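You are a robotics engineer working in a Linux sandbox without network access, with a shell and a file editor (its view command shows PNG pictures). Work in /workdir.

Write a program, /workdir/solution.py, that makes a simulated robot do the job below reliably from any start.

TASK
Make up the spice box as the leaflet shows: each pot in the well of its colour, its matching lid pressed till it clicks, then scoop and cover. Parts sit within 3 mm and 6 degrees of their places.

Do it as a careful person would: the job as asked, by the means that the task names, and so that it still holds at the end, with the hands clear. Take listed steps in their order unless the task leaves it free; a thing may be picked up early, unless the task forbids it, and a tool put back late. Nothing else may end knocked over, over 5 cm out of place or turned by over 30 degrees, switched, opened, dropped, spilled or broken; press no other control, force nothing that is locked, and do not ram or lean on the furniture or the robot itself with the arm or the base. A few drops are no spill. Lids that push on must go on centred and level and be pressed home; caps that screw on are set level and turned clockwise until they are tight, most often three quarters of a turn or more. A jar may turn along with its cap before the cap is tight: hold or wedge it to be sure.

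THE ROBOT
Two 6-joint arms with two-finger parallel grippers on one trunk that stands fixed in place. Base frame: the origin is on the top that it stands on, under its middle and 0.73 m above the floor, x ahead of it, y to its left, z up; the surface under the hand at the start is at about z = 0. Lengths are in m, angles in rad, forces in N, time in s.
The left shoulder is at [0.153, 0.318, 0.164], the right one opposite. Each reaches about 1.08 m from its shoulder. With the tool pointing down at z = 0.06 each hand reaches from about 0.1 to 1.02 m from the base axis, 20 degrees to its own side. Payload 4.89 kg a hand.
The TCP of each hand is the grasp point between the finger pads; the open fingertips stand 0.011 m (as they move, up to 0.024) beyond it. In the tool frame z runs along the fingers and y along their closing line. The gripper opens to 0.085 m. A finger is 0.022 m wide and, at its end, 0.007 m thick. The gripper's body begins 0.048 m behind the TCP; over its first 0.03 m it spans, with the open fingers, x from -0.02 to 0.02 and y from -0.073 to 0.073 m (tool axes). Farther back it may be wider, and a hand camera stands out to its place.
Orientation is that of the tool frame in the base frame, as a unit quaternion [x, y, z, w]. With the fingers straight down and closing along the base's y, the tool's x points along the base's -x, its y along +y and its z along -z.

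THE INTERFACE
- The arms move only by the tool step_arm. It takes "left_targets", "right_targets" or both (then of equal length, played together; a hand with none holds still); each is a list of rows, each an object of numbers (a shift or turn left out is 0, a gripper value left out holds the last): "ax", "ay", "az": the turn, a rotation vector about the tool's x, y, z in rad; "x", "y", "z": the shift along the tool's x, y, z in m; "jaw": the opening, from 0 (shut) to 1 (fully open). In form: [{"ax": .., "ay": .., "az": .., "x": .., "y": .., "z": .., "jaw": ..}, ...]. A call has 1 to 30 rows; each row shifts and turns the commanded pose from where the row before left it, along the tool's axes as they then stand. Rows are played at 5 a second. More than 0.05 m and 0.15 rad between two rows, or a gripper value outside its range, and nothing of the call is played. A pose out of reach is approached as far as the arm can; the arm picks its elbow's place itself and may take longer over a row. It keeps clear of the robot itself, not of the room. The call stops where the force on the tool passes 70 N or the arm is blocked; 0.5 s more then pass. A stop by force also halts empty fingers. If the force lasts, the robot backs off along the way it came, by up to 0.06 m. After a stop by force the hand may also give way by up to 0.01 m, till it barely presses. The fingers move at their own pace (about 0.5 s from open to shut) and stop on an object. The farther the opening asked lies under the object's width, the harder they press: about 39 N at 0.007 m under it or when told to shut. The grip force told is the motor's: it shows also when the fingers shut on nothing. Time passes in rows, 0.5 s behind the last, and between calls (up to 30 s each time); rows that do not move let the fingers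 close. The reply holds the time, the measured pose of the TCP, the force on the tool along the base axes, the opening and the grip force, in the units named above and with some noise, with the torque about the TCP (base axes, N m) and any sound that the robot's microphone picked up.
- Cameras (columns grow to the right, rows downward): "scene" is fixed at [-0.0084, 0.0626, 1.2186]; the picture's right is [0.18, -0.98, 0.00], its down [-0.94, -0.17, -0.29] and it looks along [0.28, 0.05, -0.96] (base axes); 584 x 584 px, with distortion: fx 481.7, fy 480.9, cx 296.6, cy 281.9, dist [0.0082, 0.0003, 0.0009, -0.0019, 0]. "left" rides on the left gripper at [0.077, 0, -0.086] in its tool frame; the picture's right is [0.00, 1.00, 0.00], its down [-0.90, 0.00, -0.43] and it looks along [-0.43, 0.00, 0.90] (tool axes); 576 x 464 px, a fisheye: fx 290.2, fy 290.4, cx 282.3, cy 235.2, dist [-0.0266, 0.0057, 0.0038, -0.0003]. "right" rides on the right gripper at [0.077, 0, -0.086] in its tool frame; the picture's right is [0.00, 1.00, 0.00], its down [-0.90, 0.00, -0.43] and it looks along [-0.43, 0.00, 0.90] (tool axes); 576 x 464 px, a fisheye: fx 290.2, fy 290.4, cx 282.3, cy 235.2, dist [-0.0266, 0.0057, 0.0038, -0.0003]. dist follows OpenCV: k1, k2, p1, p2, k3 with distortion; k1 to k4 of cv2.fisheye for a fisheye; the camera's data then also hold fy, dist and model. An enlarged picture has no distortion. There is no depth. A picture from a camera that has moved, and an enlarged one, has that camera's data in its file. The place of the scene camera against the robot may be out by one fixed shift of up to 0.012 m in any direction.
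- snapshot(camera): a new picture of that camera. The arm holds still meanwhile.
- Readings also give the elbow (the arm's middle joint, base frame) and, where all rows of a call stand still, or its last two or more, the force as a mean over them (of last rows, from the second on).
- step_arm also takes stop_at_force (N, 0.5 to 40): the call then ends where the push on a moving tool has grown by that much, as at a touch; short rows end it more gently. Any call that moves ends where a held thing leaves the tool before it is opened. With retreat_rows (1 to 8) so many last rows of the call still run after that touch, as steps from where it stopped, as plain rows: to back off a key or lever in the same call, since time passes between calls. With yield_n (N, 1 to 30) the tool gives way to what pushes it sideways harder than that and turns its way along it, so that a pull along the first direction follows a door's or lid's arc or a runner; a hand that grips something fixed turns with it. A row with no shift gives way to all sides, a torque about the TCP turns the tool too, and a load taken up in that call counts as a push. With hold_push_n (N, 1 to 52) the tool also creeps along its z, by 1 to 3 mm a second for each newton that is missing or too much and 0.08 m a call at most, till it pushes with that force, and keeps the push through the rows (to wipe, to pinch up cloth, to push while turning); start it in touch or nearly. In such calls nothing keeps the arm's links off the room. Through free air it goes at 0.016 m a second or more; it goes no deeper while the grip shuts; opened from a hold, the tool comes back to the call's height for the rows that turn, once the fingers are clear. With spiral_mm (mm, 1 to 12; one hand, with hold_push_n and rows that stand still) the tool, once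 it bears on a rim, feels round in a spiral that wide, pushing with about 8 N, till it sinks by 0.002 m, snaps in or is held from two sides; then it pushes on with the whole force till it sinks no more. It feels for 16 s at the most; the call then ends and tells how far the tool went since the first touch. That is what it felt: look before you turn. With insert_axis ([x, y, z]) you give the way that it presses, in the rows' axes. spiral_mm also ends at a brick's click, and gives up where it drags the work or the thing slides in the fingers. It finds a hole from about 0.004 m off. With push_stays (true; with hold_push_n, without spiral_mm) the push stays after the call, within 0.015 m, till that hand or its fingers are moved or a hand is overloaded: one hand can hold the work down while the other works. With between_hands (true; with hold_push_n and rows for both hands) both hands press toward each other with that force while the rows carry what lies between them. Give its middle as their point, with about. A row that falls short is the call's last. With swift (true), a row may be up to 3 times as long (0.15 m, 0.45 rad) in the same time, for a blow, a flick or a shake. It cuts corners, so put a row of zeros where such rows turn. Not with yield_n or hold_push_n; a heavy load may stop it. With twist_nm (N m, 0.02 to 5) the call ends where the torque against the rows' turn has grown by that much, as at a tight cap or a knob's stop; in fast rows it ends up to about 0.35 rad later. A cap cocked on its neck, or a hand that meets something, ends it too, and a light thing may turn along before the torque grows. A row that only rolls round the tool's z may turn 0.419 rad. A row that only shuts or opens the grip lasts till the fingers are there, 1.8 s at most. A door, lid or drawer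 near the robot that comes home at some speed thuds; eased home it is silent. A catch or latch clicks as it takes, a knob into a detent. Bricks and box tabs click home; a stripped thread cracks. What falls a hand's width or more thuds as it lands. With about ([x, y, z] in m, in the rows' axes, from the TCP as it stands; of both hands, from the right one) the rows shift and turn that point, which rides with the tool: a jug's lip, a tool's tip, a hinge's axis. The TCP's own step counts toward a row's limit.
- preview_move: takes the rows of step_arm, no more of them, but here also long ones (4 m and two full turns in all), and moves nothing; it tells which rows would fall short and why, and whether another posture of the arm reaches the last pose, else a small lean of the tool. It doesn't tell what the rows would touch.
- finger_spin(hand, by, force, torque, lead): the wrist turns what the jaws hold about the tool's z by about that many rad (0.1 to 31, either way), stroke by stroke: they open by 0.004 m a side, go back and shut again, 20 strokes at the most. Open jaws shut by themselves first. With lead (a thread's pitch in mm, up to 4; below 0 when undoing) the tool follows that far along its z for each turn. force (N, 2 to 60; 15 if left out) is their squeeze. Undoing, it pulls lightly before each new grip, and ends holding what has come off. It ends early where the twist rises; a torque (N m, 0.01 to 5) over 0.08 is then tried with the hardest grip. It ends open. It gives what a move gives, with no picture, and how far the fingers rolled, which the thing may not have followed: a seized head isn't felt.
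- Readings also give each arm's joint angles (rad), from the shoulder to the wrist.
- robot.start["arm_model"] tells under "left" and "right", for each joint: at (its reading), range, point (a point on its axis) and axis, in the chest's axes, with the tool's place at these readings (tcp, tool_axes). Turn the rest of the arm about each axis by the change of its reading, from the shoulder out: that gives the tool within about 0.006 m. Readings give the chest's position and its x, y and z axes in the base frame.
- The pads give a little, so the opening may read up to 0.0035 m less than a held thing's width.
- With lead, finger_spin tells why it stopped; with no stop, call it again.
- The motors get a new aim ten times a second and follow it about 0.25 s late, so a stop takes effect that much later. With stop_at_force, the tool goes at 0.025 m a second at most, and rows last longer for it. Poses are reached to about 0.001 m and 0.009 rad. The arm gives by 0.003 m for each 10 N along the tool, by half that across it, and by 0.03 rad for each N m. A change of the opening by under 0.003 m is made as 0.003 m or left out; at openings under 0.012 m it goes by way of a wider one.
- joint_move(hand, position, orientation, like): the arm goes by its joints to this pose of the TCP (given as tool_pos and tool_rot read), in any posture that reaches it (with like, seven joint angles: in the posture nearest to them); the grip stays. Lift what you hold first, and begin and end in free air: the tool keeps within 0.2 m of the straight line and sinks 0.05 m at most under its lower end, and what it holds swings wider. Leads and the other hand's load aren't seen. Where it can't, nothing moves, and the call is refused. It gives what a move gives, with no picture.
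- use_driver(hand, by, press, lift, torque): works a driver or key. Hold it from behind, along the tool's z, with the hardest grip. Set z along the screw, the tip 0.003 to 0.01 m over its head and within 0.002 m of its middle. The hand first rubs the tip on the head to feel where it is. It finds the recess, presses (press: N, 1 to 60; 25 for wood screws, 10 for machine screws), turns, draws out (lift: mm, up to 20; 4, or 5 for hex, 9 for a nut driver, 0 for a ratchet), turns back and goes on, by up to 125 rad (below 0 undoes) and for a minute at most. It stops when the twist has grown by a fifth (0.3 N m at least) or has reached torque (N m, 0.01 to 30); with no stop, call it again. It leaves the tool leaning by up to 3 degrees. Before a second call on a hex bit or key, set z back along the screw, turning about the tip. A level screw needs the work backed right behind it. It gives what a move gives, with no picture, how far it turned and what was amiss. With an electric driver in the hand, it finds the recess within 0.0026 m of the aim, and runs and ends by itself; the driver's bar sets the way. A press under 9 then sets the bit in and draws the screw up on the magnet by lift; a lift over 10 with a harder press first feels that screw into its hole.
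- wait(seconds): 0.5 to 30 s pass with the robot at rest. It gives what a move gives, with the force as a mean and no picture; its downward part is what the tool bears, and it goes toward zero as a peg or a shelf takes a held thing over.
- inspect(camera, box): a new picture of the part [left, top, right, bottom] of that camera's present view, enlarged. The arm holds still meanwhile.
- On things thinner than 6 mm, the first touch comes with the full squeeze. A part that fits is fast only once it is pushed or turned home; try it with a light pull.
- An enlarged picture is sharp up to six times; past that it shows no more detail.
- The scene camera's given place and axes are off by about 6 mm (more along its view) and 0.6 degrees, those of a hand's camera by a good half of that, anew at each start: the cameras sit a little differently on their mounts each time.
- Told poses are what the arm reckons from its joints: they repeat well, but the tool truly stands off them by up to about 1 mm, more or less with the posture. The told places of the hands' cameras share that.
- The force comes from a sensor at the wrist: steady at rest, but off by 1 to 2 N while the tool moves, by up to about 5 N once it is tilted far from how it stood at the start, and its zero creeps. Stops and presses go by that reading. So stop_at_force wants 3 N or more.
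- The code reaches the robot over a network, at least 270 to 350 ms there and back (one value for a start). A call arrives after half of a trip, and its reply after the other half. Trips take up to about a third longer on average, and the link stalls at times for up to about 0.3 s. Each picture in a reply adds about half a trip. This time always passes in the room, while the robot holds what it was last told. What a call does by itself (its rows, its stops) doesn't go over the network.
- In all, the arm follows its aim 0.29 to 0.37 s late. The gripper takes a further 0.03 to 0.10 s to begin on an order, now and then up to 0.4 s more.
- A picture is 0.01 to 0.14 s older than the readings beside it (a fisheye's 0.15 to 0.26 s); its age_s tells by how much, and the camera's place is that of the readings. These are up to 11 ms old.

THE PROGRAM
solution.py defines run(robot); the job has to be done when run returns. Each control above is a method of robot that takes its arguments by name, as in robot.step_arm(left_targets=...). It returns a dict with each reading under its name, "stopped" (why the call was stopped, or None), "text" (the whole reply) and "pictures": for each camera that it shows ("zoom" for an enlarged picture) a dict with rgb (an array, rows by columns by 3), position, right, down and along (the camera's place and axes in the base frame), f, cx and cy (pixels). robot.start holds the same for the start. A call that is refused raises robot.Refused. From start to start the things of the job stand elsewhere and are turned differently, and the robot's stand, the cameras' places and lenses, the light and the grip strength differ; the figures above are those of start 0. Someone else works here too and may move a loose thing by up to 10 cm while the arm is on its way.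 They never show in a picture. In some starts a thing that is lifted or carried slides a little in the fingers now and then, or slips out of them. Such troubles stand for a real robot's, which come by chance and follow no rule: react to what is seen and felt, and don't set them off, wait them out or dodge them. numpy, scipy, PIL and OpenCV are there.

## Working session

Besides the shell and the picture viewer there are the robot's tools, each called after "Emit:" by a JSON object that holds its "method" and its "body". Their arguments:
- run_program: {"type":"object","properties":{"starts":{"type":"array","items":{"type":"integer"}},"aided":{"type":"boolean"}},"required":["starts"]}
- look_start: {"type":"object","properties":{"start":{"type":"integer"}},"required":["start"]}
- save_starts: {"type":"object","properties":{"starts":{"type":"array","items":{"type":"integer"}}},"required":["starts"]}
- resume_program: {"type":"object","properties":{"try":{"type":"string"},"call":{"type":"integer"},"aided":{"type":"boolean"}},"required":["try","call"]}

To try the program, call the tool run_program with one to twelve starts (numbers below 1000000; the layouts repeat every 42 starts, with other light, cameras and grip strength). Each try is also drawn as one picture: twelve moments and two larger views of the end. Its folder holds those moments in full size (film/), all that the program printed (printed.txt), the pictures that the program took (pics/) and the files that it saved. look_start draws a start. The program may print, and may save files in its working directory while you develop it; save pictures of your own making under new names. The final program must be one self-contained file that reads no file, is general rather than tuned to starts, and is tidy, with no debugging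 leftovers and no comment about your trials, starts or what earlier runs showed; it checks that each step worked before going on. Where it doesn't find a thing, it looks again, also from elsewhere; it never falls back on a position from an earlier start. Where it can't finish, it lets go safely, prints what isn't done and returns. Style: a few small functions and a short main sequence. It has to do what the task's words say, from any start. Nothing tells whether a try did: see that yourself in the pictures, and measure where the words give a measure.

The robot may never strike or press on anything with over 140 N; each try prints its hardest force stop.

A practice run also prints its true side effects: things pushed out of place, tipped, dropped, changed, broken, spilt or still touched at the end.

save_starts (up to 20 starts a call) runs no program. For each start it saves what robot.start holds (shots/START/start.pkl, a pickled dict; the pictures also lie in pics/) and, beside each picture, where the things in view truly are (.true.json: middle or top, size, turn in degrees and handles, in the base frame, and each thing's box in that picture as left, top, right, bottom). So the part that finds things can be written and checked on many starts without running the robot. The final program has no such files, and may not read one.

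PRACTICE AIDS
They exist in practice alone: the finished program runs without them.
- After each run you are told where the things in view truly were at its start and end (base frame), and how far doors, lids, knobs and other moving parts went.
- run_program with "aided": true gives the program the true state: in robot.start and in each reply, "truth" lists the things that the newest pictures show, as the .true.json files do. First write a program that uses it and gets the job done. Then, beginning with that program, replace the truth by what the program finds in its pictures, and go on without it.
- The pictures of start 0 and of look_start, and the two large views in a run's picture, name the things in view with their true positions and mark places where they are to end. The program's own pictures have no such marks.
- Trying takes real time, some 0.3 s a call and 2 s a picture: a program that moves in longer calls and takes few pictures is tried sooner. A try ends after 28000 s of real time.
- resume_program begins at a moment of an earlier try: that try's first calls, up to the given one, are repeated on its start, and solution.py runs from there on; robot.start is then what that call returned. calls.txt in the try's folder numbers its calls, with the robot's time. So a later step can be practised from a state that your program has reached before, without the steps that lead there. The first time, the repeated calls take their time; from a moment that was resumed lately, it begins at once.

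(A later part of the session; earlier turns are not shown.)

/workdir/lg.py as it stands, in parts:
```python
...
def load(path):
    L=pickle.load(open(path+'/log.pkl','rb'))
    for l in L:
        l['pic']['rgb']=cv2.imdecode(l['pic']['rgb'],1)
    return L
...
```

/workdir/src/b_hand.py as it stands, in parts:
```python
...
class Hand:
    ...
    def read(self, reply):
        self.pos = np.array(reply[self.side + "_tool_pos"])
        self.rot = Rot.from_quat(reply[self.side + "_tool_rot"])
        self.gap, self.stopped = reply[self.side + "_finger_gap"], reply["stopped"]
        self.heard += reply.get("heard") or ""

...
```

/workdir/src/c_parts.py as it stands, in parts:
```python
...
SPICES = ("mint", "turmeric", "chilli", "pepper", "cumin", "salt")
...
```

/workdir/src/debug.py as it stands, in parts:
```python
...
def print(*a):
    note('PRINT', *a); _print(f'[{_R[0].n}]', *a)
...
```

```bash
cd /workdir && cat src/d_job.py src/debug.py
```

```text
# Spots ahead of the robot and to either side that are looked over when something has to be found.
SPOTS = np.array([[0.34, 0.0, 0], [0.32, 0.28, 0], [0.32, -0.32, 0]])


class Job:
    """What is known of the box and its parts, and the steps that put them together."""

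    def __init__(self, robot):
        self.hands = [Hand(robot, "right"), Hand(robot, "left")]
        self.parts = [Part(kind, spice) for kind in (POT, LID) for spice in SPICES] + [Part(SCOOP), Part(COVER)]
        self.base, self.turn, self.wells = None, LEVEL, {"": np.zeros(3)}

    def seat(self, part):
        return self.base + self.turn.apply(self.wells[part.spice]) + UP * part.kind.seat

    def obstacles(self, but):
        found = [(self.seat(p) if p.seated else p.place, p.kind.bulk) for p in self.parts
                 if p is not but and p.place is not None]
        return [*found, (self.base, ((0.107, DECK),))]

    def hand_for(self, place):
        """The nearer hand, with the other one out of its way."""
        hand, other = sorted(self.hands, key=lambda h: span(h.foot - place))
        other.rest()
        return hand

    def find_base(self):
        for spot in SPOTS:
            view = self.hand_for(spot).overlook(spot)
            place, turn, share = match_base(view, EMPTY_BASE, spot, np.radians(np.arange(0, 60, 3)))
            note("find_base", place, share)
            if share > 0.45:
                self.base, self.turn = place, turn
                return
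        raise Trouble("the base is not to be seen")

    def calibrate(self, hand):
        """Work out how the camera sits on the hand from four views of the wells, and name the wells."""
        self.hand_for(hand.foot)
        sights, gaps = [], 0
        for turn, lean, distance in ((-0.9, 0, 0.3), (-1.55, 0, 0.2), (-0.1, 0.45, 0.2), (1.45, 0, 0.2)):
            rot = tool(hand.bearing(self.base) - turn * np.sign(hand.foot[1]), lean)
            hand.move(hand.facing(self.base + UP * DECK, distance, rot), rot, OPEN)
            view = hand.look(self.base + UP * DECK, 0.12)
            rings = find_rings(view, self.base, self.turn)
            gaps += np.array([view.colour_gaps(at + circle(28.5, 0)[:, 0], PAINTS) for at in rings])
            sights.append((view, rings))
        hand.mount, self.base, self.turn = solve_mount(sights, self.base, self.turn)
        self.wells.update({SPICES[j]: WELLS[i] for i, j in zip(*linear_sum_assignment(gaps))})

    def prepare(self):
        self.find_base()
        for hand in self.hands:
            self.calibrate(hand)
        for spot in SPOTS[:0:-1]:
            self.survey(spot)

    def track_base(self, hand):
        """Check where the base stands now, with what is in it."""
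        tops = {spice: RING for spice in SPICES}
        tops.update({p.spice: shifted(p.kind.outline[:-40], UP * p.kind.seat) for p in self.parts if p.seated})
        outline = np.vstack([DISC, *(shifted(top, self.wells[spice]) for spice, top in tops.items())])
        place, turn, share = hand.look(self.base + UP * DECK, 0.13).fit(outline, self.base, self.turn, turns=(15 * UP,))
        note("track_base", place - self.base, share)
        moved = share < 0.3
        if moved:
            hand.rise(0.25)
            yaws = self.turn.as_rotvec()[2] + np.radians(np.arange(-30, 30, 3))
            place, turn, share = match_base(hand.look(self.base, 0.25), outline, self.base, yaws)
        if share >= 0.3:
            self.base, self.turn = place, turn
        if moved:
            raise Trouble("the base is not where it was")

    def survey(self, spot, yaw=0.0, floors=(0.004,)):
        """Note every part that stands upright around this spot."""
        hand = self.hand_for(spot)
        view = hand.overlook(spot, yaw)
        finds = [(*examine(hand, kind, guess), kind)
                 for kind, count in ((POT, 10), (LID, 10), (SCOOP, 2), (COVER, 1))
                 for guess in likely_places(view, kind, spot, floors, count)]
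        taken = []
        for share, place, spice, kind in sorted(finds, key=lambda find: -find[0]):
            part = next(p for p in self.parts if p.kind is kind and p.spice == spice)
            if share > 0.6 and all(p is not part and span(p.place - place) > 0.02 for p in taken):
                part.place = place
                taken.append(part)

    def search(self, part):
        """Look for a part where it last was, then everywhere, then from another side."""
        last = [] if part.place is None else [part.place * [1, 1, 0]]
        part.place = None
        for yaw, spot in product((0.0, 0.7), [*last, *SPOTS]):
            self.survey(spot, -yaw * np.sign(spot[1]), (0.002, 0.024, 0.044))
            if part.place is not None:
                return
        raise Trouble(f"the {part} is not to be seen")

    def choose_pose(self, hand, part, place, gap, leans):
        for yaw, lean in ranked_poses(hand, part.kind, place, gap, leans, self.obstacles(part))[:12]:
            pos, rot = grasp_pose(part.kind, place, yaw, lean)
            if hand.can_follow([(np.r_[pos[:2], CRUISE + 0.02], rot), (pos, rot)]):
                note("pose", str(part), np.degrees([yaw, lean]))
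                return yaw, lean
        raise Trouble(f"there is no room to hold the {part}")

    def pick(self, part):
        """Come down on a part in two stages, looking at it before each, and grip it."""
        kind, opening = part.kind, part.kind.width + 0.016
        hand = self.hand_for(part.place)
        hand.rise()
        yaw, lean = self.choose_pose(hand, part, part.place, opening, np.radians([0, 10, 15, 20, 25, 30, 35]))
        pos, rot = grasp_pose(kind, part.place, yaw, lean)
        hand.move(np.r_[pos[:2], max(CRUISE, pos[2] + 0.05)], rot, OPEN)
        for above, step in ((kind.height - kind.grip + 0.008, 0.005), (0.0, 0.002)):
            share, place, spice = examine(hand, kind, part.place)
            if share < 0.6 or spice != part.spice:
                raise Trouble(f"the {part} is not where it was")
            part.place = place
            pos, rot = grasp_pose(kind, place, yaw, lean)
            hand.move(np.r_[pos[:2], hand.pos[2]], gap=opening)
            hand.feel(pos + UP * above - hand.pos, step)
            if hand.pos[2] > pos[2] + above + 0.003:
                raise Trouble(f"something is in the way of the {part}")
        hand.jaw(kind.width - 0.012)
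        note("grip", hand.gap, hand.pos - pos)
        if abs(hand.gap - kind.width) > 0.004:
            hand.jaw(opening)
            raise Trouble(f"the {part} did not come between the fingers")
        hand.held, hand.lean = part, lean
        hand.offset, hand.tilt = hand.rot.inv().apply(part.place - hand.pos), hand.rot.inv()
        return hand

    def carry(self, hand, goal, rot):
        """Lift the held part just over what stands in the way and bring its foot over the goal."""
        track, reach = np.linspace(hand.carried(), goal, 30), hand.held.kind.radius + 0.03
        height = 0.016 + max([0.048] + [at[2] + top for at, bulk in self.obstacles(hand.held)
                                        for radius, top in bulk if span(track - at).min() < radius + reach])
        hand.rise(hand.pos[2] + height - hand.carried()[2])
        hand.move(np.r_[goal[:2], height] - rot.apply(hand.offset), rot)

    def put_back(self, hand):
        """Set the held part down where it was taken."""
        self.carry(hand, hand.held.place, tool(hand.bearing(hand.held.place), hand.lean))
        hand.feel(-UP * (hand.carried()[2] + 0.01), 0.003)
        hand.let_go()

    def find_mouth(self, hand, part):
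        """The middle of the opening that takes the part, brought down to the table."""
        self.track_base(hand)
        guess = self.seat(part) * [1, 1, 0]
        view = hand.look(guess + UP * part.kind.brim, part.kind.radius + 0.015)
        mouth, _, share = view.fit(part.kind.mouth, guess, blurs=(1, 0.5, 0.25))
        note("mouth", (mouth - guess) * 1e3, share)
        if share < 0.25 or span(mouth - guess) > 0.003:
            raise Trouble(f"the place for the {part} is not clear")
        return mouth

    def insert(self, hand, part):
        """Bring the held part over its seat, line it up by eye and lower it until it rests."""
        kind = part.kind
        yaw, lean = self.choose_pose(hand, part, self.seat(part), kind.width + 0.010, [hand.lean])
        self.carry(hand, self.seat(part) + 0.045 * heading(yaw) * (kind is not COVER), tool(yaw, lean))
        mouth = self.find_mouth(hand, part)
        rot = measure_held(hand)
        if rot is None:
            self.put_back(hand)
            raise Trouble(f"the {part} sat badly in the fingers")
        above = mouth + UP * (kind.brim + 0.005)
        hand.move(np.r_[mouth[:2], hand.carried()[2]] - rot.apply(hand.offset), rot)
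        hand.heard = ""
        if hand.feel(above - hand.carried(), 0.004):
            hand.settle(above, hand.offset)
            hand.feel(-UP * (above[2] - kind.seat + 0.005), 0.0015, 5)
        note("seated", bool(hand.stopped), (hand.carried() - mouth - UP * kind.seat) * 1e3, hand.heard)
        if hand.carried()[2] > kind.seat + 0.0035 and not clicked(hand):
            raise Trouble(f"the {part} did not go in")
        part.place, part.seated = hand.carried(), True
        hand.let_go()

    def check_seated(self, hand, part):
        share, place, spice = examine(hand, part.kind, self.seat(part))
        part.seated = share > 0.5 and spice == part.spice and np.linalg.norm(place - self.seat(part)) < 0.004
        if not part.seated:
            raise Trouble(f"the {part} does not sit in its place")
        part.place = place

    def install(self, part, again):
        """Take up the work on a part wherever it stands, and finish it."""
        hand = next((h for h in self.hands if h.held), None)
        if part.seated:
            hand = self.hand_for(part.place)
            hand.overlook(part.place)
        else:
            if hand is None and (again or part.place is None):
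                self.search(part)
            hand = hand or self.pick(part)
            self.insert(hand, part)
        self.check_seated(hand, part)
        if part.kind is LID:
            press(hand, part)
        part.done = True

    def withdraw(self):
        """Put back whatever is still held and take both hands away."""
        for hand in sorted(self.hands, key=lambda h: h.held is None):
            if hand.held:
                persist(lambda again: hand.held and self.put_back(hand), 2)
            persist(lambda again: hand.held or hand.rest(), 2)


def persist(step, tries):
    """Repeat a step until it goes through; False if it never does."""
    for count in range(tries):
        try:
            step(count > 0)
            return True
        except Trouble as trouble:
            print(f"{trouble}")
    return False


def run(robot):
    job = Job(robot)
    if persist(lambda again: job.prepare(), 3):
        for part in job.parts:
            note("==", str(part))
            if not persist(lambda again: job.install(part, again), 5):
                break
    job.withdraw()
    undone = [str(part) for part in job.parts if not part.done]
    print("Not done: " + ", ".join(undone) if undone else "The spice box is made up.")


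# ---- practice harness ----
import pickle as _pk, traceback as _tb
_LOG = []; _NOTES = []; _R = [None]
_look = Hand.look
def note(*a):
    f = lambda x: ('[' + ' '.join(('%.4f' if np.abs(x).max() < 0.7 and len(x) == 3 and a[0] in ('examine', 'find_base', 'track_base', 'grip') else '%.1f') % v for v in x) + ']') if isinstance(x, np.ndarray) else ('%.3f' % x if isinstance(x, (float, np.floating)) else str(x))
    _NOTES.append(f'{_R[0].n:4d} p{len(_LOG) - 1:<3d} {_R[0].time:6.1f} ' + ' '.join(map(f, a)))
_print = print
def print(*a):
    note('PRINT', *a); _print(f'[{_R[0].n}]', *a)
class _Rb:
    def __init__(s, r): s.r = r; s.start = r.start; s.truth = None; s.time = 0; s.n = 0
    def __getattr__(s, name):
        def call(**kw):
            out = getattr(s.r, name)(**kw); s.n += 1
            if out.get('pictures'): s.truth = out.get('truth')
            s.time = out.get('time', s.time)
            if out.get('heard') and out['heard'] != 'snap': print('heard', out['heard'])
            if out.get('stopped') and 'as much as was asked' not in out['stopped']: print('stopped', out['stopped'][:150])
            return out
        return call
def _look2(self, place, *a, **k):
    v = _look(self, place, *a, **k)
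    pic = dict(rgb=cv2.imencode('.jpg', v.rgb, [cv2.IMWRITE_JPEG_QUALITY, 97])[1], f=v.f, cx=v.centre[0], cy=v.centre[1], position=v.told[0])
    pic.update(zip(('right', 'down', 'along'), v.told[1].as_matrix().T))
    _LOG.append(dict(name=_tb.extract_stack()[-2].name, side=self.side, pos=self.pos, rot=self.rot.as_quat(), gap=self.gap, mount=self.mount.copy(),
                     pic=pic, truth=self.robot.truth, place=np.array(place), held=str(self.held), call=self.robot.n))
    return v
Hand.look = _look2
_run = run
def run(robot):
    _R[0] = _Rb(robot)
    try: _run(_R[0])
    finally:
        _pk.dump(_LOG, open('log.pkl', 'wb')); open('notes.txt', 'w').write('\n'.join(_NOTES) + '\n')
        _print('calls', _R[0].n, 'pictures', len(_LOG), 'time', _R[0].time)
```

```bash
cd /workdir && cat env.py lg.py colours.py ev.py held.py; ls runs | tail -20; ls runs/016_start15
```

```text
for f in ('src/a_vision.py','src/b_hand.py','src/c_parts.py','lg.py'): exec(open(f).read())
def note(*a): pass
import pickle,sys,time,glob
from PIL import Image
def load(path):
    L=pickle.load(open(path+'/log.pkl','rb'))
    for l in L:
        l['pic']['rgb']=cv2.imdecode(l['pic']['rgb'],1)
    return L
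def mk(l,m=None):
    R=Rot.from_quat(l['rot']); return View(l['pic'],l['mount'] if m is None else m,l['pos']+finger_boxes(l['gap'])@R.as_matrix().T)
def draw(v,items=(),edges=False):
    im=v.rgb.copy(); im[v.open==0]=im[v.open==0]//2+np.array([0,0,70],np.uint8)
    if edges:
        w=np.linalg.norm(v.edges,axis=2)[...,None]; im=(im*(1-w)+w*np.array([255,0,255])).astype(np.uint8)
    for ol,p,*r in items:
        r=r[0] if r else LEVEL
        for u in v.pixels(p+r.apply(ol[:,0])): cv2.circle(im,(int(round(u[0])),int(round(u[1]))),1,(0,255,255),-1)
    return im
def mont(ims,cols,path='v/a.png',scale=1):
    h=max(i.shape[0] for i in ims); w=max(i.shape[1] for i in ims)
    W=np.zeros((h*((len(ims)+cols-1)//cols),w*cols,3),np.uint8)
    for k,i in enumerate(ims): W[h*(k//cols):h*(k//cols)+i.shape[0],w*(k%cols):w*(k%cols)+i.shape[1]]=i
    if scale!=1: W=cv2.resize(W,None,fx=scale,fy=scale,interpolation=cv2.INTER_AREA)
    Image.fromarray(W).save(path)
def tr(l): return {t['name']:t for t in l['truth']}
exec(open('env.py').read())
import re,os
K={k.name:k for k in (POT,LID)}
D=pickle.load(open('col2.pkl','rb')) if os.path.exists('col2.pkl') else {}
for run in sorted(glob.glob('runs/0[1-9][0-9]_start*')):
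    if run in D or not os.path.exists(run+'/notes.txt'): continue
    L=pickle.load(open(run+'/log.pkl','rb')); out=[]
    for line in open(run+'/notes.txt'):
        w=line.split()
        if len(w)>4 and w[3]=='examine' and w[4] in K and float(w[-1])>0.6:
            l=L[int(w[1][1:])]; k=K[w[4]]
            if not l['truth']: continue
            p=np.array([float(x) for x in re.findall(r'-?\d+\.\d+',line[line.index('['):])][:3])
            T=[(np.linalg.norm(np.r_[x['centre'][:2],x['foot_top_z'][0]]-p),x['name']) for x in l['truth'] if x['name'].endswith(k.name)]
            if not T or min(T)[0]>0.005: out.append((k.name,None,float(w[-1]),int(w[1][1:]),p)); continue
            pic=l['pic']; rgb=cv2.imdecode(pic['rgb'],1)
            v=View.__new__(View); v.rgb=rgb; v.f=pic['f']; v.centre=np.array([pic['cx'],pic['cy']]); v.told=(pic['position'],Rot.from_matrix(np.transpose([pic[a] for a in ('right','down','along')]))); v.origin,v.axes=v.pose(l['mount'])
            c=np.median(v.sample(rgb,v.pixels(p+circle(*k.patch)[:,0])),0)
            out.append((k.name,min(T)[1].split()[0],float(w[-1]),int(w[1][1:]),c))
    D[run]=out
pickle.dump(D,open('col2.pkl','wb'))
im=np.full((700,1400,3),255,np.uint8); C=dict(zip(SPICES,PAINTS))
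for j,kn in enumerate(K):
    for run,out in D.items():
        for k,s,sc,i,c in out:
            if k==kn and s:
                r,g,b=c; m=c.sum()
                cv2.circle(im,(int(j*700+250+600*(r-g)/m),int(400-600*(g-b)/m)),2,tuple(map(int,C[s])),-1)
    for s in SPICES:
        X_=np.array([c for out in D.values() for k,s2,sc,i,c in out if k==kn and s2==s]); sc=[sc for out in D.values() for k,s2,sc,i,c in out if k==kn and s2==s]
        o=np.argsort(X_.sum(1)); G=np.linalg.norm(tint(X_)[:,None]-tint(K[kn].colours),axis=2); own=G[:,SPICES.index(s)].copy(); G[:,SPICES.index(s)]=9
        print(kn,s,len(X_),'dark',X_[o[0]],'med',np.median(X_,0),'bright',X_[o[-1]],'margin %.2f'%(G.min(1)-own).min(),'minshare',min(sc))
print('false',[(r[5:],k,sc,i,c.round(3).tolist()) for r,out in D.items() for k,s,sc,i,c in out if not s and r>'runs/014'])
Image.fromarray(im).save('v/a.png')
import sys,glob
for f in sorted(glob.glob(f'runs/{sys.argv[1]}_start*/notes.txt')):
    L=open(f).read().split('\n')
    for i,l in enumerate(L):
        if 'PRINT' in l and 'made up' not in l and 'not where it was' not in l and 'stopped stopped' not in l:
            print('--',f.split('/')[1]); print('\n'.join(x[:130] for x in L[max(i-int(sys.argv[2]),0):i+1]))
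import sys,glob,re
for f in sorted(glob.glob(f'runs/{sys.argv[1]}_start*/notes.txt')):
    cur=''
    for l in open(f):
        w=l.split()
        if w[3]=='==': cur=' '.join(w[4:])
        if w[3]=='held':
            v=[float(x) for x in re.findall(r'-?\d+\.\d+',l[l.index('held'):])]
            if max(map(abs,v[:5]))>1.5 or v[5]<0.7: print(f.split('/')[1],cur,l.strip())
014_start4
014_start5
014_start6
014_start7
014_start8
014_start9
015_start2
016_start10
016_start11
016_start12
016_start13
016_start14
016_start15
016_start2
016_start3
016_start4
016_start5
016_start6
016_start8
017_start15
calls.txt
film
film.png
log.pkl
notes.txt
pics
printed.txt
solution.py
```

View /workdir/start0/pics/000_scene.png

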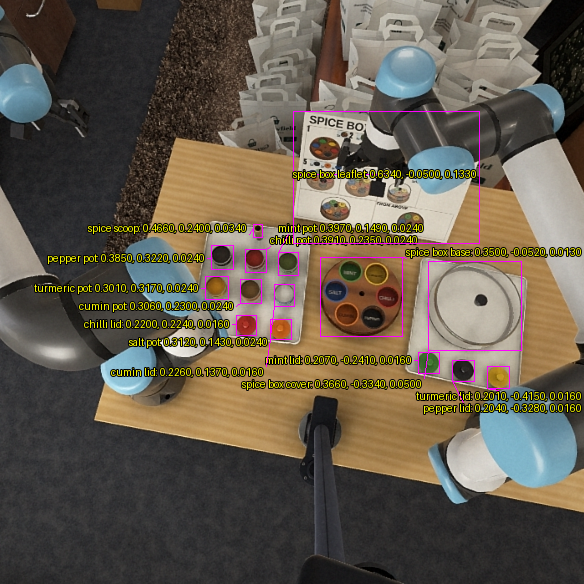

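```bash
cd /workdir && cat > t12.py <<'E'
exec(open('env.py').read())
D=pickle.load(open('col2.pkl','rb'))
def feats(rgb,w):
    r,g,b=np.add(rgb,1.0).T; s=r+g+b
    return np.stack([(r-g)/s,(g-b)/s,w*np.log(s)],-1)
S={(k,s):np.array([c for out in D.values() for k2,s2,sc,i,c in out if k2==k and s2==s]) for k in('pot','lid') for s in SPICES}
for k in ('pot','lid'):
    refs=np.array([np.median(S[k,s],0) for s in SPICES]); print(k,refs.round().astype(int).tolist())
    if k=='pot': refs[3]=(58,50,43)
    for w in (0.02,0.04,0.06,0.08,0.12):
        o=[]
        for j,s in enumerate(SPICES):
            G=np.linalg.norm(feats(S[k,s],w)[:,None]-feats(refs,w),axis=2); own=G[:,j].copy(); G[:,j]=9
            o.append('%s %.3f/%.2f'%(s,(G.min(1)-own).min(),(own/G.min(1)).max()))
        print(k,w,o)
for s in ('pepper','salt'):
    x=np.sort(S['pot',s].sum(1)/3); print(s,len(x),x[:5],x[-8:])
E
python t12.py
```

```text
pot [[65, 67, 34], [150, 96, 22], [113, 34, 26], [45, 38, 32], [91, 64, 35], [180, 172, 158]]
pot 0.02 ['mint 0.097/0.25', 'turmeric 0.073/0.37', 'chilli 0.207/0.22', 'pepper -0.004/1.11', 'cumin 0.065/0.38', 'salt -0.003/1.11']
pot 0.04 ['mint 0.097/0.27', 'turmeric 0.074/0.39', 'chilli 0.204/0.24', 'pepper 0.009/0.80', 'cumin 0.065/0.38', 'salt 0.021/0.62']
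pot 0.06 ['mint 0.096/0.29', 'turmeric 0.074/0.41', 'chilli 0.200/0.25', 'pepper 0.024/0.62', 'cumin 0.066/0.42', 'salt 0.039/0.45']
pot 0.08 ['mint 0.094/0.32', 'turmeric 0.076/0.43', 'chilli 0.195/0.28', 'pepper 0.033/0.56', 'cumin 0.067/0.47', 'salt 0.042/0.48']
pot 0.12 ['mint 0.091/0.40', 'turmeric 0.080/0.47', 'chilli 0.183/0.33', 'pepper 0.047/0.63', 'cumin 0.068/0.54', 'salt 0.051/0.52']
lid [[66, 115, 48], [189, 144, 27], [158, 45, 34], [36, 34, 32], [200, 102, 30], [43, 72, 119]]
lid 0.02 ['mint 0.134/0.45', 'turmeric 0.073/0.52', 'chilli 0.091/0.56', 'pepper 0.181/0.17', 'cumin 0.050/0.60', 'salt 0.157/0.24']
lid 0.04 ['mint 0.137/0.45', 'turmeric 0.073/0.52', 'chilli 0.090/0.57', 'pepper 0.181/0.21', 'cumin 0.050/0.60', 'salt 0.159/0.23']
lid 0.06 ['mint 0.141/0.45', 'turmeric 0.073/0.52', 'chilli 0.089/0.57', 'pepper 0.166/0.30', 'cumin 0.049/0.61', 'salt 0.163/0.23']
lid 0.08 ['mint 0.147/0.45', 'turmeric 0.073/0.52', 'chilli 0.086/0.59', 'pepper 0.145/0.39', 'cumin 0.048/0.62', 'salt 0.169/0.23']
lid 0.12 ['mint 0.161/0.45', 'turmeric 0.073/0.52', 'chilli 0.080/0.62', 'pepper 0.103/0.57', 'cumin 0.045/0.64', 'salt 0.184/0.25']
pepper 109 [19.33333333 19.33333333 19.66666667 23.16666667 23.16666667] [66.         71.66666667 72.5        73.5        73.5        74.5
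 76.         78.16666667]
salt 120 [110.         112.5        114.         137.66666667 141.16666667] [242.83333333 242.83333333 243.         244.33333333 245.
 247.33333333 249.33333333 252.83333333]
```

```bash
cd /workdir && cat > t12.py <<'E'
exec(open('env.py').read())
D=pickle.load(open('col2.pkl','rb'))
def feats(rgb,w,soft):
    r,g,b=np.add(rgb,1.0).T; s=r+g+b
    c=np.stack([(r-g)/s,(g-b)/s],-1); c=c/(np.linalg.norm(c,axis=-1,keepdims=True)/soft+1)
    return np.concatenate([c,(w*np.log(s))[...,None]],-1)
S={(k,s):np.array([c for out in D.values() for k2,s2,sc,i,c in out if k2==k and s2==s]) for k in('pot','lid') for s in SPICES}
for k in ('pot','lid'):
    refs=np.array([np.median(S[k,s],0) for s in SPICES])
    if k=='pot': refs[3]=(54,46,39)
    for soft in (9,1,0.5,0.3):
      for w in (0.04,0.06,0.08,0.1):
        o=[]
        for j,s in enumerate(SPICES):
            G=np.linalg.norm(feats(S[k,s],w,soft)[:,None]-feats(refs,w,soft),axis=2); own=G[:,j].copy(); G[:,j]=9
            o.append('%s %.2f'%(s[:3],(own/G.min(1)).max()))
        print(k,soft,w,o)
for s in ('cumin','chilli','turmeric'):
    x=S['lid',s]; f=feats(x,0,9); o=np.argsort(np.linalg.norm(f-np.median(f,0),axis=1))[-4:]; print(s,x[o])
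E
python t12.py
```

```text
pot 9 0.04 ['min 0.26', 'tur 0.39', 'chi 0.23', 'pep 0.93', 'cum 0.38', 'sal 0.58']
pot 9 0.06 ['min 0.29', 'tur 0.41', 'chi 0.25', 'pep 0.72', 'cum 0.43', 'sal 0.41']
pot 9 0.08 ['min 0.32', 'tur 0.44', 'chi 0.27', 'pep 0.66', 'cum 0.48', 'sal 0.44']
pot 9 0.1 ['min 0.36', 'tur 0.46', 'chi 0.30', 'pep 0.63', 'cum 0.52', 'sal 0.46']
pot 1 0.04 ['min 0.25', 'tur 0.43', 'chi 0.20', 'pep 0.87', 'cum 0.44', 'sal 0.54']
pot 1 0.06 ['min 0.29', 'tur 0.46', 'chi 0.24', 'pep 0.69', 'cum 0.50', 'sal 0.42']
pot 1 0.08 ['min 0.33', 'tur 0.49', 'chi 0.29', 'pep 0.64', 'cum 0.55', 'sal 0.45']
pot 1 0.1 ['min 0.38', 'tur 0.60', 'chi 0.33', 'pep 0.63', 'cum 0.58', 'sal 0.46']
pot 0.5 0.04 ['min 0.25', 'tur 0.47', 'chi 0.20', 'pep 0.81', 'cum 0.50', 'sal 0.49']
pot 0.5 0.06 ['min 0.30', 'tur 0.53', 'chi 0.26', 'pep 0.67', 'cum 0.56', 'sal 0.43']
pot 0.5 0.08 ['min 0.35', 'tur 0.69', 'chi 0.33', 'pep 0.63', 'cum 0.63', 'sal 0.46']
pot 0.5 0.1 ['min 0.41', 'tur 0.84', 'chi 0.39', 'pep 0.63', 'cum 0.77', 'sal 0.47']
pot 0.3 0.04 ['min 0.26', 'tur 0.54', 'chi 0.22', 'pep 0.75', 'cum 0.56', 'sal 0.45']
pot 0.3 0.06 ['min 0.32', 'tur 0.76', 'chi 0.31', 'pep 0.65', 'cum 0.68', 'sal 0.45']
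pot 0.3 0.08 ['min 0.39', 'tur 0.98', 'chi 0.40', 'pep 0.64', 'cum 0.89', 'sal 0.47']
pot 0.3 0.1 ['min 0.47', 'tur 1.17', 'chi 0.48', 'pep 0.73', 'cum 1.09', 'sal 0.48']
lid 9 0.04 ['min 0.44', 'tur 0.52', 'chi 0.54', 'pep 0.22', 'cum 0.60', 'sal 0.23']
lid 9 0.06 ['min 0.44', 'tur 0.52', 'chi 0.55', 'pep 0.30', 'cum 0.61', 'sal 0.23']
lid 9 0.08 ['min 0.43', 'tur 0.52', 'chi 0.56', 'pep 0.40', 'cum 0.62', 'sal 0.22']
lid 9 0.1 ['min 0.43', 'tur 0.51', 'chi 0.58', 'pep 0.49', 'cum 0.63', 'sal 0.23']
lid 1 0.04 ['min 0.34', 'tur 0.48', 'chi 0.41', 'pep 0.26', 'cum 0.60', 'sal 0.19']
lid 1 0.06 ['min 0.35', 'tur 0.48', 'chi 0.43', 'pep 0.36', 'cum 0.61', 'sal 0.19']
lid 1 0.08 ['min 0.36', 'tur 0.48', 'chi 0.45', 'pep 0.47', 'cum 0.63', 'sal 0.21']
lid 1 0.1 ['min 0.39', 'tur 0.54', 'chi 0.49', 'pep 0.58', 'cum 0.65', 'sal 0.24']
lid 0.5 0.04 ['min 0.29', 'tur 0.46', 'chi 0.34', 'pep 0.30', 'cum 0.60', 'sal 0.17']
lid 0.5 0.06 ['min 0.31', 'tur 0.46', 'chi 0.37', 'pep 0.43', 'cum 0.62', 'sal 0.20']
lid 0.5 0.08 ['min 0.35', 'tur 0.54', 'chi 0.42', 'pep 0.56', 'cum 0.64', 'sal 0.23']
lid 0.5 0.1 ['min 0.40', 'tur 0.63', 'chi 0.48', 'pep 0.69', 'cum 0.67', 'sal 0.27']
lid 0.3 0.04 ['min 0.26', 'tur 0.45', 'chi 0.30', 'pep 0.36', 'cum 0.60', 'sal 0.18']
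lid 0.3 0.06 ['min 0.31', 'tur 0.52', 'chi 0.37', 'pep 0.51', 'cum 0.63', 'sal 0.21']
lid 0.3 0.08 ['min 0.38', 'tur 0.63', 'chi 0.45', 'pep 0.67', 'cum 0.67', 'sal 0.26']
lid 0.3 0.1 ['min 0.45', 'tur 0.73', 'chi 0.53', 'pep 0.82', 'cum 0.72', 'sal 0.31']
cumin [[254.  147.   51. ]
 [227.  130.   51. ]
 [254.  150.5  36. ]
 [250.  151.   71. ]]
chilli [[124.   30.   22. ]
 [210.   71.   60. ]
 [174.5  59.   51. ]
 [217.5  82.   76. ]]
turmeric [[186.  133.   43.5]
 [232.  177.   64. ]
 [229.  189.   69. ]
 [224.5 186.   69. ]]
```

```bash
cd /workdir && cat > t12.py <<'E'
exec(open('env.py').read())
D=pickle.load(open('col2.pkl','rb'))
def gaps(seen,colours,w):
    gains=np.geomspace(0.3,3,50)[:,None]
    lit=np.minimum(gains[...,None]*colours,255)
    return np.hypot(np.linalg.norm(lit-seen,axis=-1)/np.linalg.norm(seen),w*np.log(gains)).min(0)
S={(k,s):np.array([c for out in D.values() for k2,s2,sc,i,c in out if k2==k and s2==s]) for k in('pot','lid') for s in SPICES}
for k in ('pot','lid'):
    refs=np.array([np.median(S[k,s],0) for s in SPICES])
    if k=='pot': refs[3]=(56,48,41)
    for boost in (1,1.2,0.8):
      for w in (0.06,0.1,0.14):
        o=[]
        for j,s in enumerate(SPICES):
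            G=np.array([gaps(np.minimum(c*boost,254),refs,w) for c in S[k,s]]); own=G[:,j].copy(); G[:,j]=9
            o.append('%s %.2f'%(s[:3],(own/G.min(1)).max()))
        print(k,boost,w,o)
E
python t12.py
```

```text
pot 1 0.06 ['min 0.41', 'tur 0.40', 'chi 0.30', 'pep 1.04', 'cum 0.45', 'sal 0.37']
pot 1 0.1 ['min 0.44', 'tur 0.41', 'chi 0.33', 'pep 0.71', 'cum 0.50', 'sal 0.43']
pot 1 0.14 ['min 0.48', 'tur 0.43', 'chi 0.39', 'pep 0.62', 'cum 0.53', 'sal 0.47']
pot 1.2 0.06 ['min 0.43', 'tur 0.33', 'chi 0.31', 'pep 1.33', 'cum 0.47', 'sal 0.26']
pot 1.2 0.1 ['min 0.50', 'tur 0.41', 'chi 0.38', 'pep 0.99', 'cum 0.50', 'sal 0.26']
pot 1.2 0.14 ['min 0.56', 'tur 0.49', 'chi 0.46', 'pep 0.96', 'cum 0.54', 'sal 0.26']
pot 0.8 0.06 ['min 0.42', 'tur 0.37', 'chi 0.28', 'pep 0.82', 'cum 0.46', 'sal 0.83']
pot 0.8 0.1 ['min 0.42', 'tur 0.40', 'chi 0.29', 'pep 0.53', 'cum 0.52', 'sal 0.67']
pot 0.8 0.14 ['min 0.49', 'tur 0.53', 'chi 0.34', 'pep 0.61', 'cum 0.57', 'sal 0.79']
lid 1 0.06 ['min 0.38', 'tur 1.79', 'chi 0.67', 'pep 0.22', 'cum 0.68', 'sal 0.22']
lid 1 0.1 ['min 0.38', 'tur 1.26', 'chi 0.68', 'pep 0.32', 'cum 0.62', 'sal 0.22']
lid 1 0.14 ['min 0.37', 'tur 1.00', 'chi 0.70', 'pep 0.44', 'cum 0.64', 'sal 0.21']
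lid 1.2 0.06 ['min 0.31', 'tur 1.81', 'chi 0.42', 'pep 0.56', 'cum 0.99', 'sal 0.22']
lid 1.2 0.1 ['min 0.32', 'tur 1.35', 'chi 0.45', 'pep 0.61', 'cum 1.23', 'sal 0.23']
lid 1.2 0.14 ['min 0.35', 'tur 1.10', 'chi 0.58', 'pep 0.68', 'cum 1.44', 'sal 0.24']
lid 0.8 0.06 ['min 0.42', 'tur 0.56', 'chi 0.66', 'pep 0.21', 'cum 0.78', 'sal 0.22']
lid 0.8 0.1 ['min 0.40', 'tur 0.63', 'chi 0.66', 'pep 0.27', 'cum 0.78', 'sal 0.22']
lid 0.8 0.14 ['min 0.39', 'tur 0.72', 'chi 0.66', 'pep 0.36', 'cum 0.78', 'sal 0.25']
```

```bash
cd /workdir && cat > t13.py <<'E'
exec(open('env.py').read())
D=pickle.load(open('col2.pkl','rb'))
for r,out in D.items():
    o=[]
    for k,s in (('lid','cumin'),('lid','turmeric'),('pot','pepper'),('pot','salt')):
        x=np.array([c for k2,s2,sc,i,c in out if k2==k and s2==s])
        if len(x): o.append('%s %s %s'%(s[:3],x[x.sum(1).argmin()].astype(int),x[x.sum(1).argmax()].astype(int)))
    if r>'runs/014': print(r[5:],*o)
E
python t13.py
```

```text
014_start2 cum [201 105  28] [217 113  31] tur [128  88  11] [128  88  11] pep [28 25 22] [45 39 34] sal [145 139 129] [201 194 181]
014_start3 cum [218 108  30] [236 128  50] tur [231 176  62] [231 176  62] pep [46 37 33] [76 64 58] sal [201 189 179] [211 200 192]
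014_start4 cum [198 107  31] [246 128  36] tur [184 131  41] [184 131  41] pep [23 19 16] [51 39 32] sal [159 150 140] [200 176 158]
014_start5 cum [242 129  38] [242 135  48] tur [254 213  66] [254 213  66] pep [59 51 44] [89 74 65] sal [221 219 208] [255 251 236]
014_start6 cum [227 130  51] [252 135  43] tur [229 189  69] [229 189  69] pep [64 55 52] [85 73 65] sal [222 210 202] [254 252 252]
014_start7 cum [181  88  19] [217 112  26] tur [90 64  7] [165 123  17] pep [27 24 20] [49 43 36] sal [114 114 102] [174 172 153]
014_start8 cum [177  90  28] [202 103  35] tur [165 123  21] [209 162  34] pep [40 34 29] [59 50 43] sal [163 156 143] [182 173 160]
014_start9 cum [196  95  27] [207 107  29] tur [116  79  11] [196 139  20] pep [27 24 20] [50 44 38] sal [159 155 142] [180 174 161]
016_start10 cum [238 115  25] [254 150  36] tur [147 109  15] [194 146  20] pep [43 35 28] [73 58 45] sal [208 187 158] [219 197 165]
016_start11 cum [184  90  22] [228 120  29] tur [134  93  12] [207 162  24] pep [43 36 31] [59 50 41] sal [166 154 140] [193 185 170]
016_start12 cum [161  78  21] [173  85  27] tur [170 121  19] [189 139  41] pep [26 22 21] [42 37 32] sal [147 142 133] [165 160 151]
016_start13 cum [188  94  29] [202 106  36] tur [170 127  24] [194 153  48] pep [35 30 27] [59 51 44] sal [181 172 163] [197 188 178]
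016_start14 cum [187  92  22] [210 104  27] tur [113  81  11] [194 143  23] pep [27 24 20] [43 38 33] sal [150 145 136] [170 164 153]
016_start15 cum [184  92  27] [206 104  32] tur [166 124  23] [214 168  32] pep [42 36 29] [59 50 41] sal [180 170 149] [196 188 166]
016_start2 cum [199  96  25] [224 114  29] tur [111  76  10] [187 139  21] pep [29 26 23] [56 48 41] sal [152 146 137] [179 173 162]
016_start3 cum [193  98  34] [241 126  43] tur [199 141  25] [232 177  64] pep [44 36 32] [72 60 53] sal [176 167 159] [220 209 200]
016_start4 cum [160  76  20] [198 111  35] tur [157 109  18] [203 146  20] pep [23 19 16] [39 33 28] sal [160 152 142] [174 165 155]
016_start5 cum [214 119  47] [243 137  49] tur [235 187  40] [254 214  70] pep [63 55 48] [82 71 63] sal [226 220 208] [254 254 240]
016_start6 cum [243 127  44] [250 151  71] tur [215 170  36] [240 199  41] pep [61 52 49] [89 76 68] sal [222 210 202] [251 239 230]
016_start8 cum [182  89  29] [197 100  34] tur [157 115  21] [189 146  42] pep [35 30 26] [50 41 36] sal [166 157 144] [184 176 163]
```

```bash
cd /workdir && cat runs/017_start15/solution.py | tail -40; cat runs/017_start15/printed.txt | head -40; grep -h "pose" runs/016_start*/notes.txt | awk '{print $5,$6,$7,$8}' | sort | uniq -c | sort -k2,3 | grep -v " 0.0\]" | head -80
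```

```text
def clicked(hand):
    return "snap" in hand.heard or "click" in hand.heard


def press(hand, lid):
    """Press on the knob with shut fingers until the lid has clicked."""
    above = np.r_[lid.place[:2], LID.seat + LID.height + fingertip(0) + 0.008]
    hand.move(np.r_[above[:2], CRUISE], tool(hand.bearing(above)), 0.0)
    hand.feel(above - hand.pos, 0.005)
    hand.settle(above)
    hand.feel(-UP * 0.012)
    for force in (35, 50):
        hand.play([{}] * 10, hold_push_n=force)
        note("press", force, hand.heard, (hand.pos - above + UP * 0.008) * 1e3)
        if clicked(hand):
            break
    hand.rise()
    if not clicked(hand):
        raise Trouble(f"the {lid} did not click")

def note(*a): pass
def run(robot):
    robot.start['pictures']['right']=robot.snapshot(camera='right')['pictures']['right']
    h=Hand(robot,'right'); place=np.array([0.186,-0.417,0.004])
    pos,rot=grasp_pose(LID,place,np.radians(1.7),np.radians(30))
    print('wrist',span(h.wrist(pos,rot)))
    try: h.move(np.r_[pos[:2],CRUISE],rot,OPEN)
    except Trouble: print(h.stopped,h.pos,span(h.wrist(h.pos,h.rot)),np.degrees(pose_numbers(h.pos,h.rot)[3:]))
    h.move(np.r_[pos[0]+0.06,pos[1],CRUISE],rot,OPEN)
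    for yaw,lean in ((1.7,30),(25,30),(-25,30),(0,0),(80,0),(-80,0)):
      rot=tool(np.radians(yaw),np.radians(lean)); out=[]
      for z in (0.04,0.09,0.135,0.18,0.28):
        for r in np.arange(0.21,0.30,0.005):
            p=h.foot+[r,0,0]+rot.apply(UP*0.242); p[2]=z
            rows=[row(h.pos,h.aim,p,rot)]
            if 'fall short' not in robot.preview_move(right_targets=rows)['text']: break
        out.append(round(float(r),3))
      print(yaw,lean,out)
wrist 0.25403515406136656
stopped in row 18 (right hand): the arm was blocked (arm near the robot's body); the commanded pose is now the measured one [ 0.2034 -0.3938  0.1348] 0.25987959065591293 [ 0.32299682 28.25699682  4.10040983]
1.7 30 [0.245, 0.255, 0.26, 0.26, 0.21]
25 30 [0.25, 0.225, 0.23, 0.23, 0.21]
-25 30 [0.28, 0.265, 0.26, 0.26, 0.21]
0 0 [0.235, 0.21, 0.21, 0.21, 0.21]
80 0 [0.235, 0.21, 0.21, 0.21, 0.21]
-80 0 [0.235, 0.21, 0.21, 0.21, 0.21]
      1 chilli lid [-133.1 10.0]
      1 chilli lid [-141.0 10.0]
      1 chilli lid [-150.1 10.0]
      1 chilli lid [-42.9 10.0]
      1 chilli lid [25.6 10.0]
      1 chilli lid [26.5 10.0]
      1 chilli lid [28.5 10.0]
      1 chilli lid [28.6 10.0]
      1 chilli lid [29.6 10.0]
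      1 chilli lid [43.7 10.0]
      1 chilli lid [44.3 10.0]
      1 mint lid [-25.6 10.0]
      1 mint lid [-41.2 10.0]
      1 mint lid [-43.7 10.0]
      1 mint lid [-8.9 10.0]
      1 mint lid [105.4 10.0]
      1 mint lid [117.2 10.0]
      1 mint lid [118.9 10.0]
      1 mint lid [134.0 15.0]
      1 mint lid [135.5 15.0]
      1 mint lid [135.9 10.0]
      1 mint lid [136.2 15.0]
      1 mint lid [136.3 10.0]
      1 mint lid [137.5 10.0]
      1 mint lid [139.2 10.0]
      1 mint lid [139.3 10.0]
      1 mint lid [139.4 10.0]
      1 mint lid [139.5 10.0]
      1 mint lid [43.6 10.0]
      1 mint lid [45.3 10.0]
      1 mint lid [72.6 15.0]
      1 mint lid [80.4 10.0]
      1 mint lid [83.8 15.0]
      1 mint lid [90.7 15.0]
      1 mint lid [99.5 10.0]
      1 pepper lid [-0.4 25.0]
      1 pepper lid [-2.1 25.0]
      1 pepper lid [-2.8 25.0]
      1 pepper lid [-34.4 35.0]
      1 pepper lid [-35.7 20.0]
      1 pepper lid [-36.4 20.0]
      1 pepper lid [-38.0 25.0]
      1 pepper lid [-38.8 25.0]
      1 pepper lid [100.6 35.0]
      1 pepper lid [11.3 25.0]
      1 pepper lid [12.4 20.0]
      1 pepper lid [13.6 20.0]
      1 pepper lid [137.2 25.0]
      1 pepper lid [140.2 25.0]
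      1 pepper lid [142.0 20.0]
      1 pepper lid [143.8 25.0]
      1 pepper lid [144.6 25.0]
      1 pepper lid [145.6 25.0]
      1 pepper lid [145.8 20.0]
      1 pepper lid [3.1 20.0]
      1 pepper lid [3.1 25.0]
      1 pepper lid [6.3 25.0]
      1 pepper lid [8.1 25.0]
      1 pepper lid [9.4 20.0]
      1 salt lid [-21.3 15.0]
      1 salt lid [-27.4 15.0]
      1 salt lid [-27.6 15.0]
      1 salt lid [-30.3 15.0]
      1 salt lid [-32.7 15.0]
      1 salt lid [-33.7 15.0]
      1 salt lid [-37.0 10.0]
      1 salt lid [-46.2 10.0]
      1 salt lid [-86.0 15.0]
      1 salt lid [25.3 10.0]
      1 salt lid [31.3 10.0]
      1 salt lid [33.0 10.0]
      1 salt lid [33.3 15.0]
      1 salt lid [34.1 15.0]
      1 salt lid [34.2 10.0]
      1 salt lid [34.3 15.0]
      1 salt lid [34.4 15.0]
      1 salt lid [34.7 15.0]
      1 salt lid [35.6 15.0]
      1 salt lid [36.3 15.0]
      1 salt lid [37.5 15.0]
```

```bash
cd /workdir && python ev.py 016 4 | grep -B5 -A1 -i "blocked\|through" | cut -c1-220; grep -A14 "== turmeric lid" runs/016_start8/notes.txt | cut -c1-200
```

```text
-- 016_start15
 233 p81   442.8 press 35 snap [0.8 0.5 0.5]
 235 p81   445.7 == turmeric lid
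 236 p81   445.7 pose turmeric lid [1.7 30.0]
 237 p81   450.5 PRINT stopped stopped in row 17 (right hand): the arm was blocked (arm near the robot's body); the commanded pose
 237 p81   450.5 PRINT the right hand did not get through
-- 016_start15
 235 p84   429.7 == turmeric lid
 236 p84   429.7 pose turmeric lid [9.2 30.0]
 238 p85   434.7 examine lid [0.1860 -0.4159 0.0037] 0.956
 241 p86   440.7 examine lid [0.1858 -0.4163 0.0036] 0.993
 244 p86   447.3 grip 0.018 [-0.0006 0.0000 0.0005]
 245 p86   447.3 pose turmeric lid [134.0 30.0]
 248 p87   456.3 track_base [-0.0003 -0.0006 0.0000] 0.662
 249 p88   456.3 mouth [-0.8 0.3 0.0] 0.984
 250 p89   456.3 held [-0.2 -0.3 0.7] [-0.2 -0.1] 0.948
 253 p89   466.5 seated True [0.5 -0.0 1.4] 
 256 p90   469.7 examine lid [0.3974 -0.0934 0.0432] 1.039
 264 p90   488.0 press 35 snap [1.0 0.8 -1.0]
 266 p90   490.8 == chilli lid
 269 p90   496.3 pose chilli lid [-52.0 0.0]
 271 p91   500.2 examine lid [0.2205 0.2149 0.0034] 0.968
```

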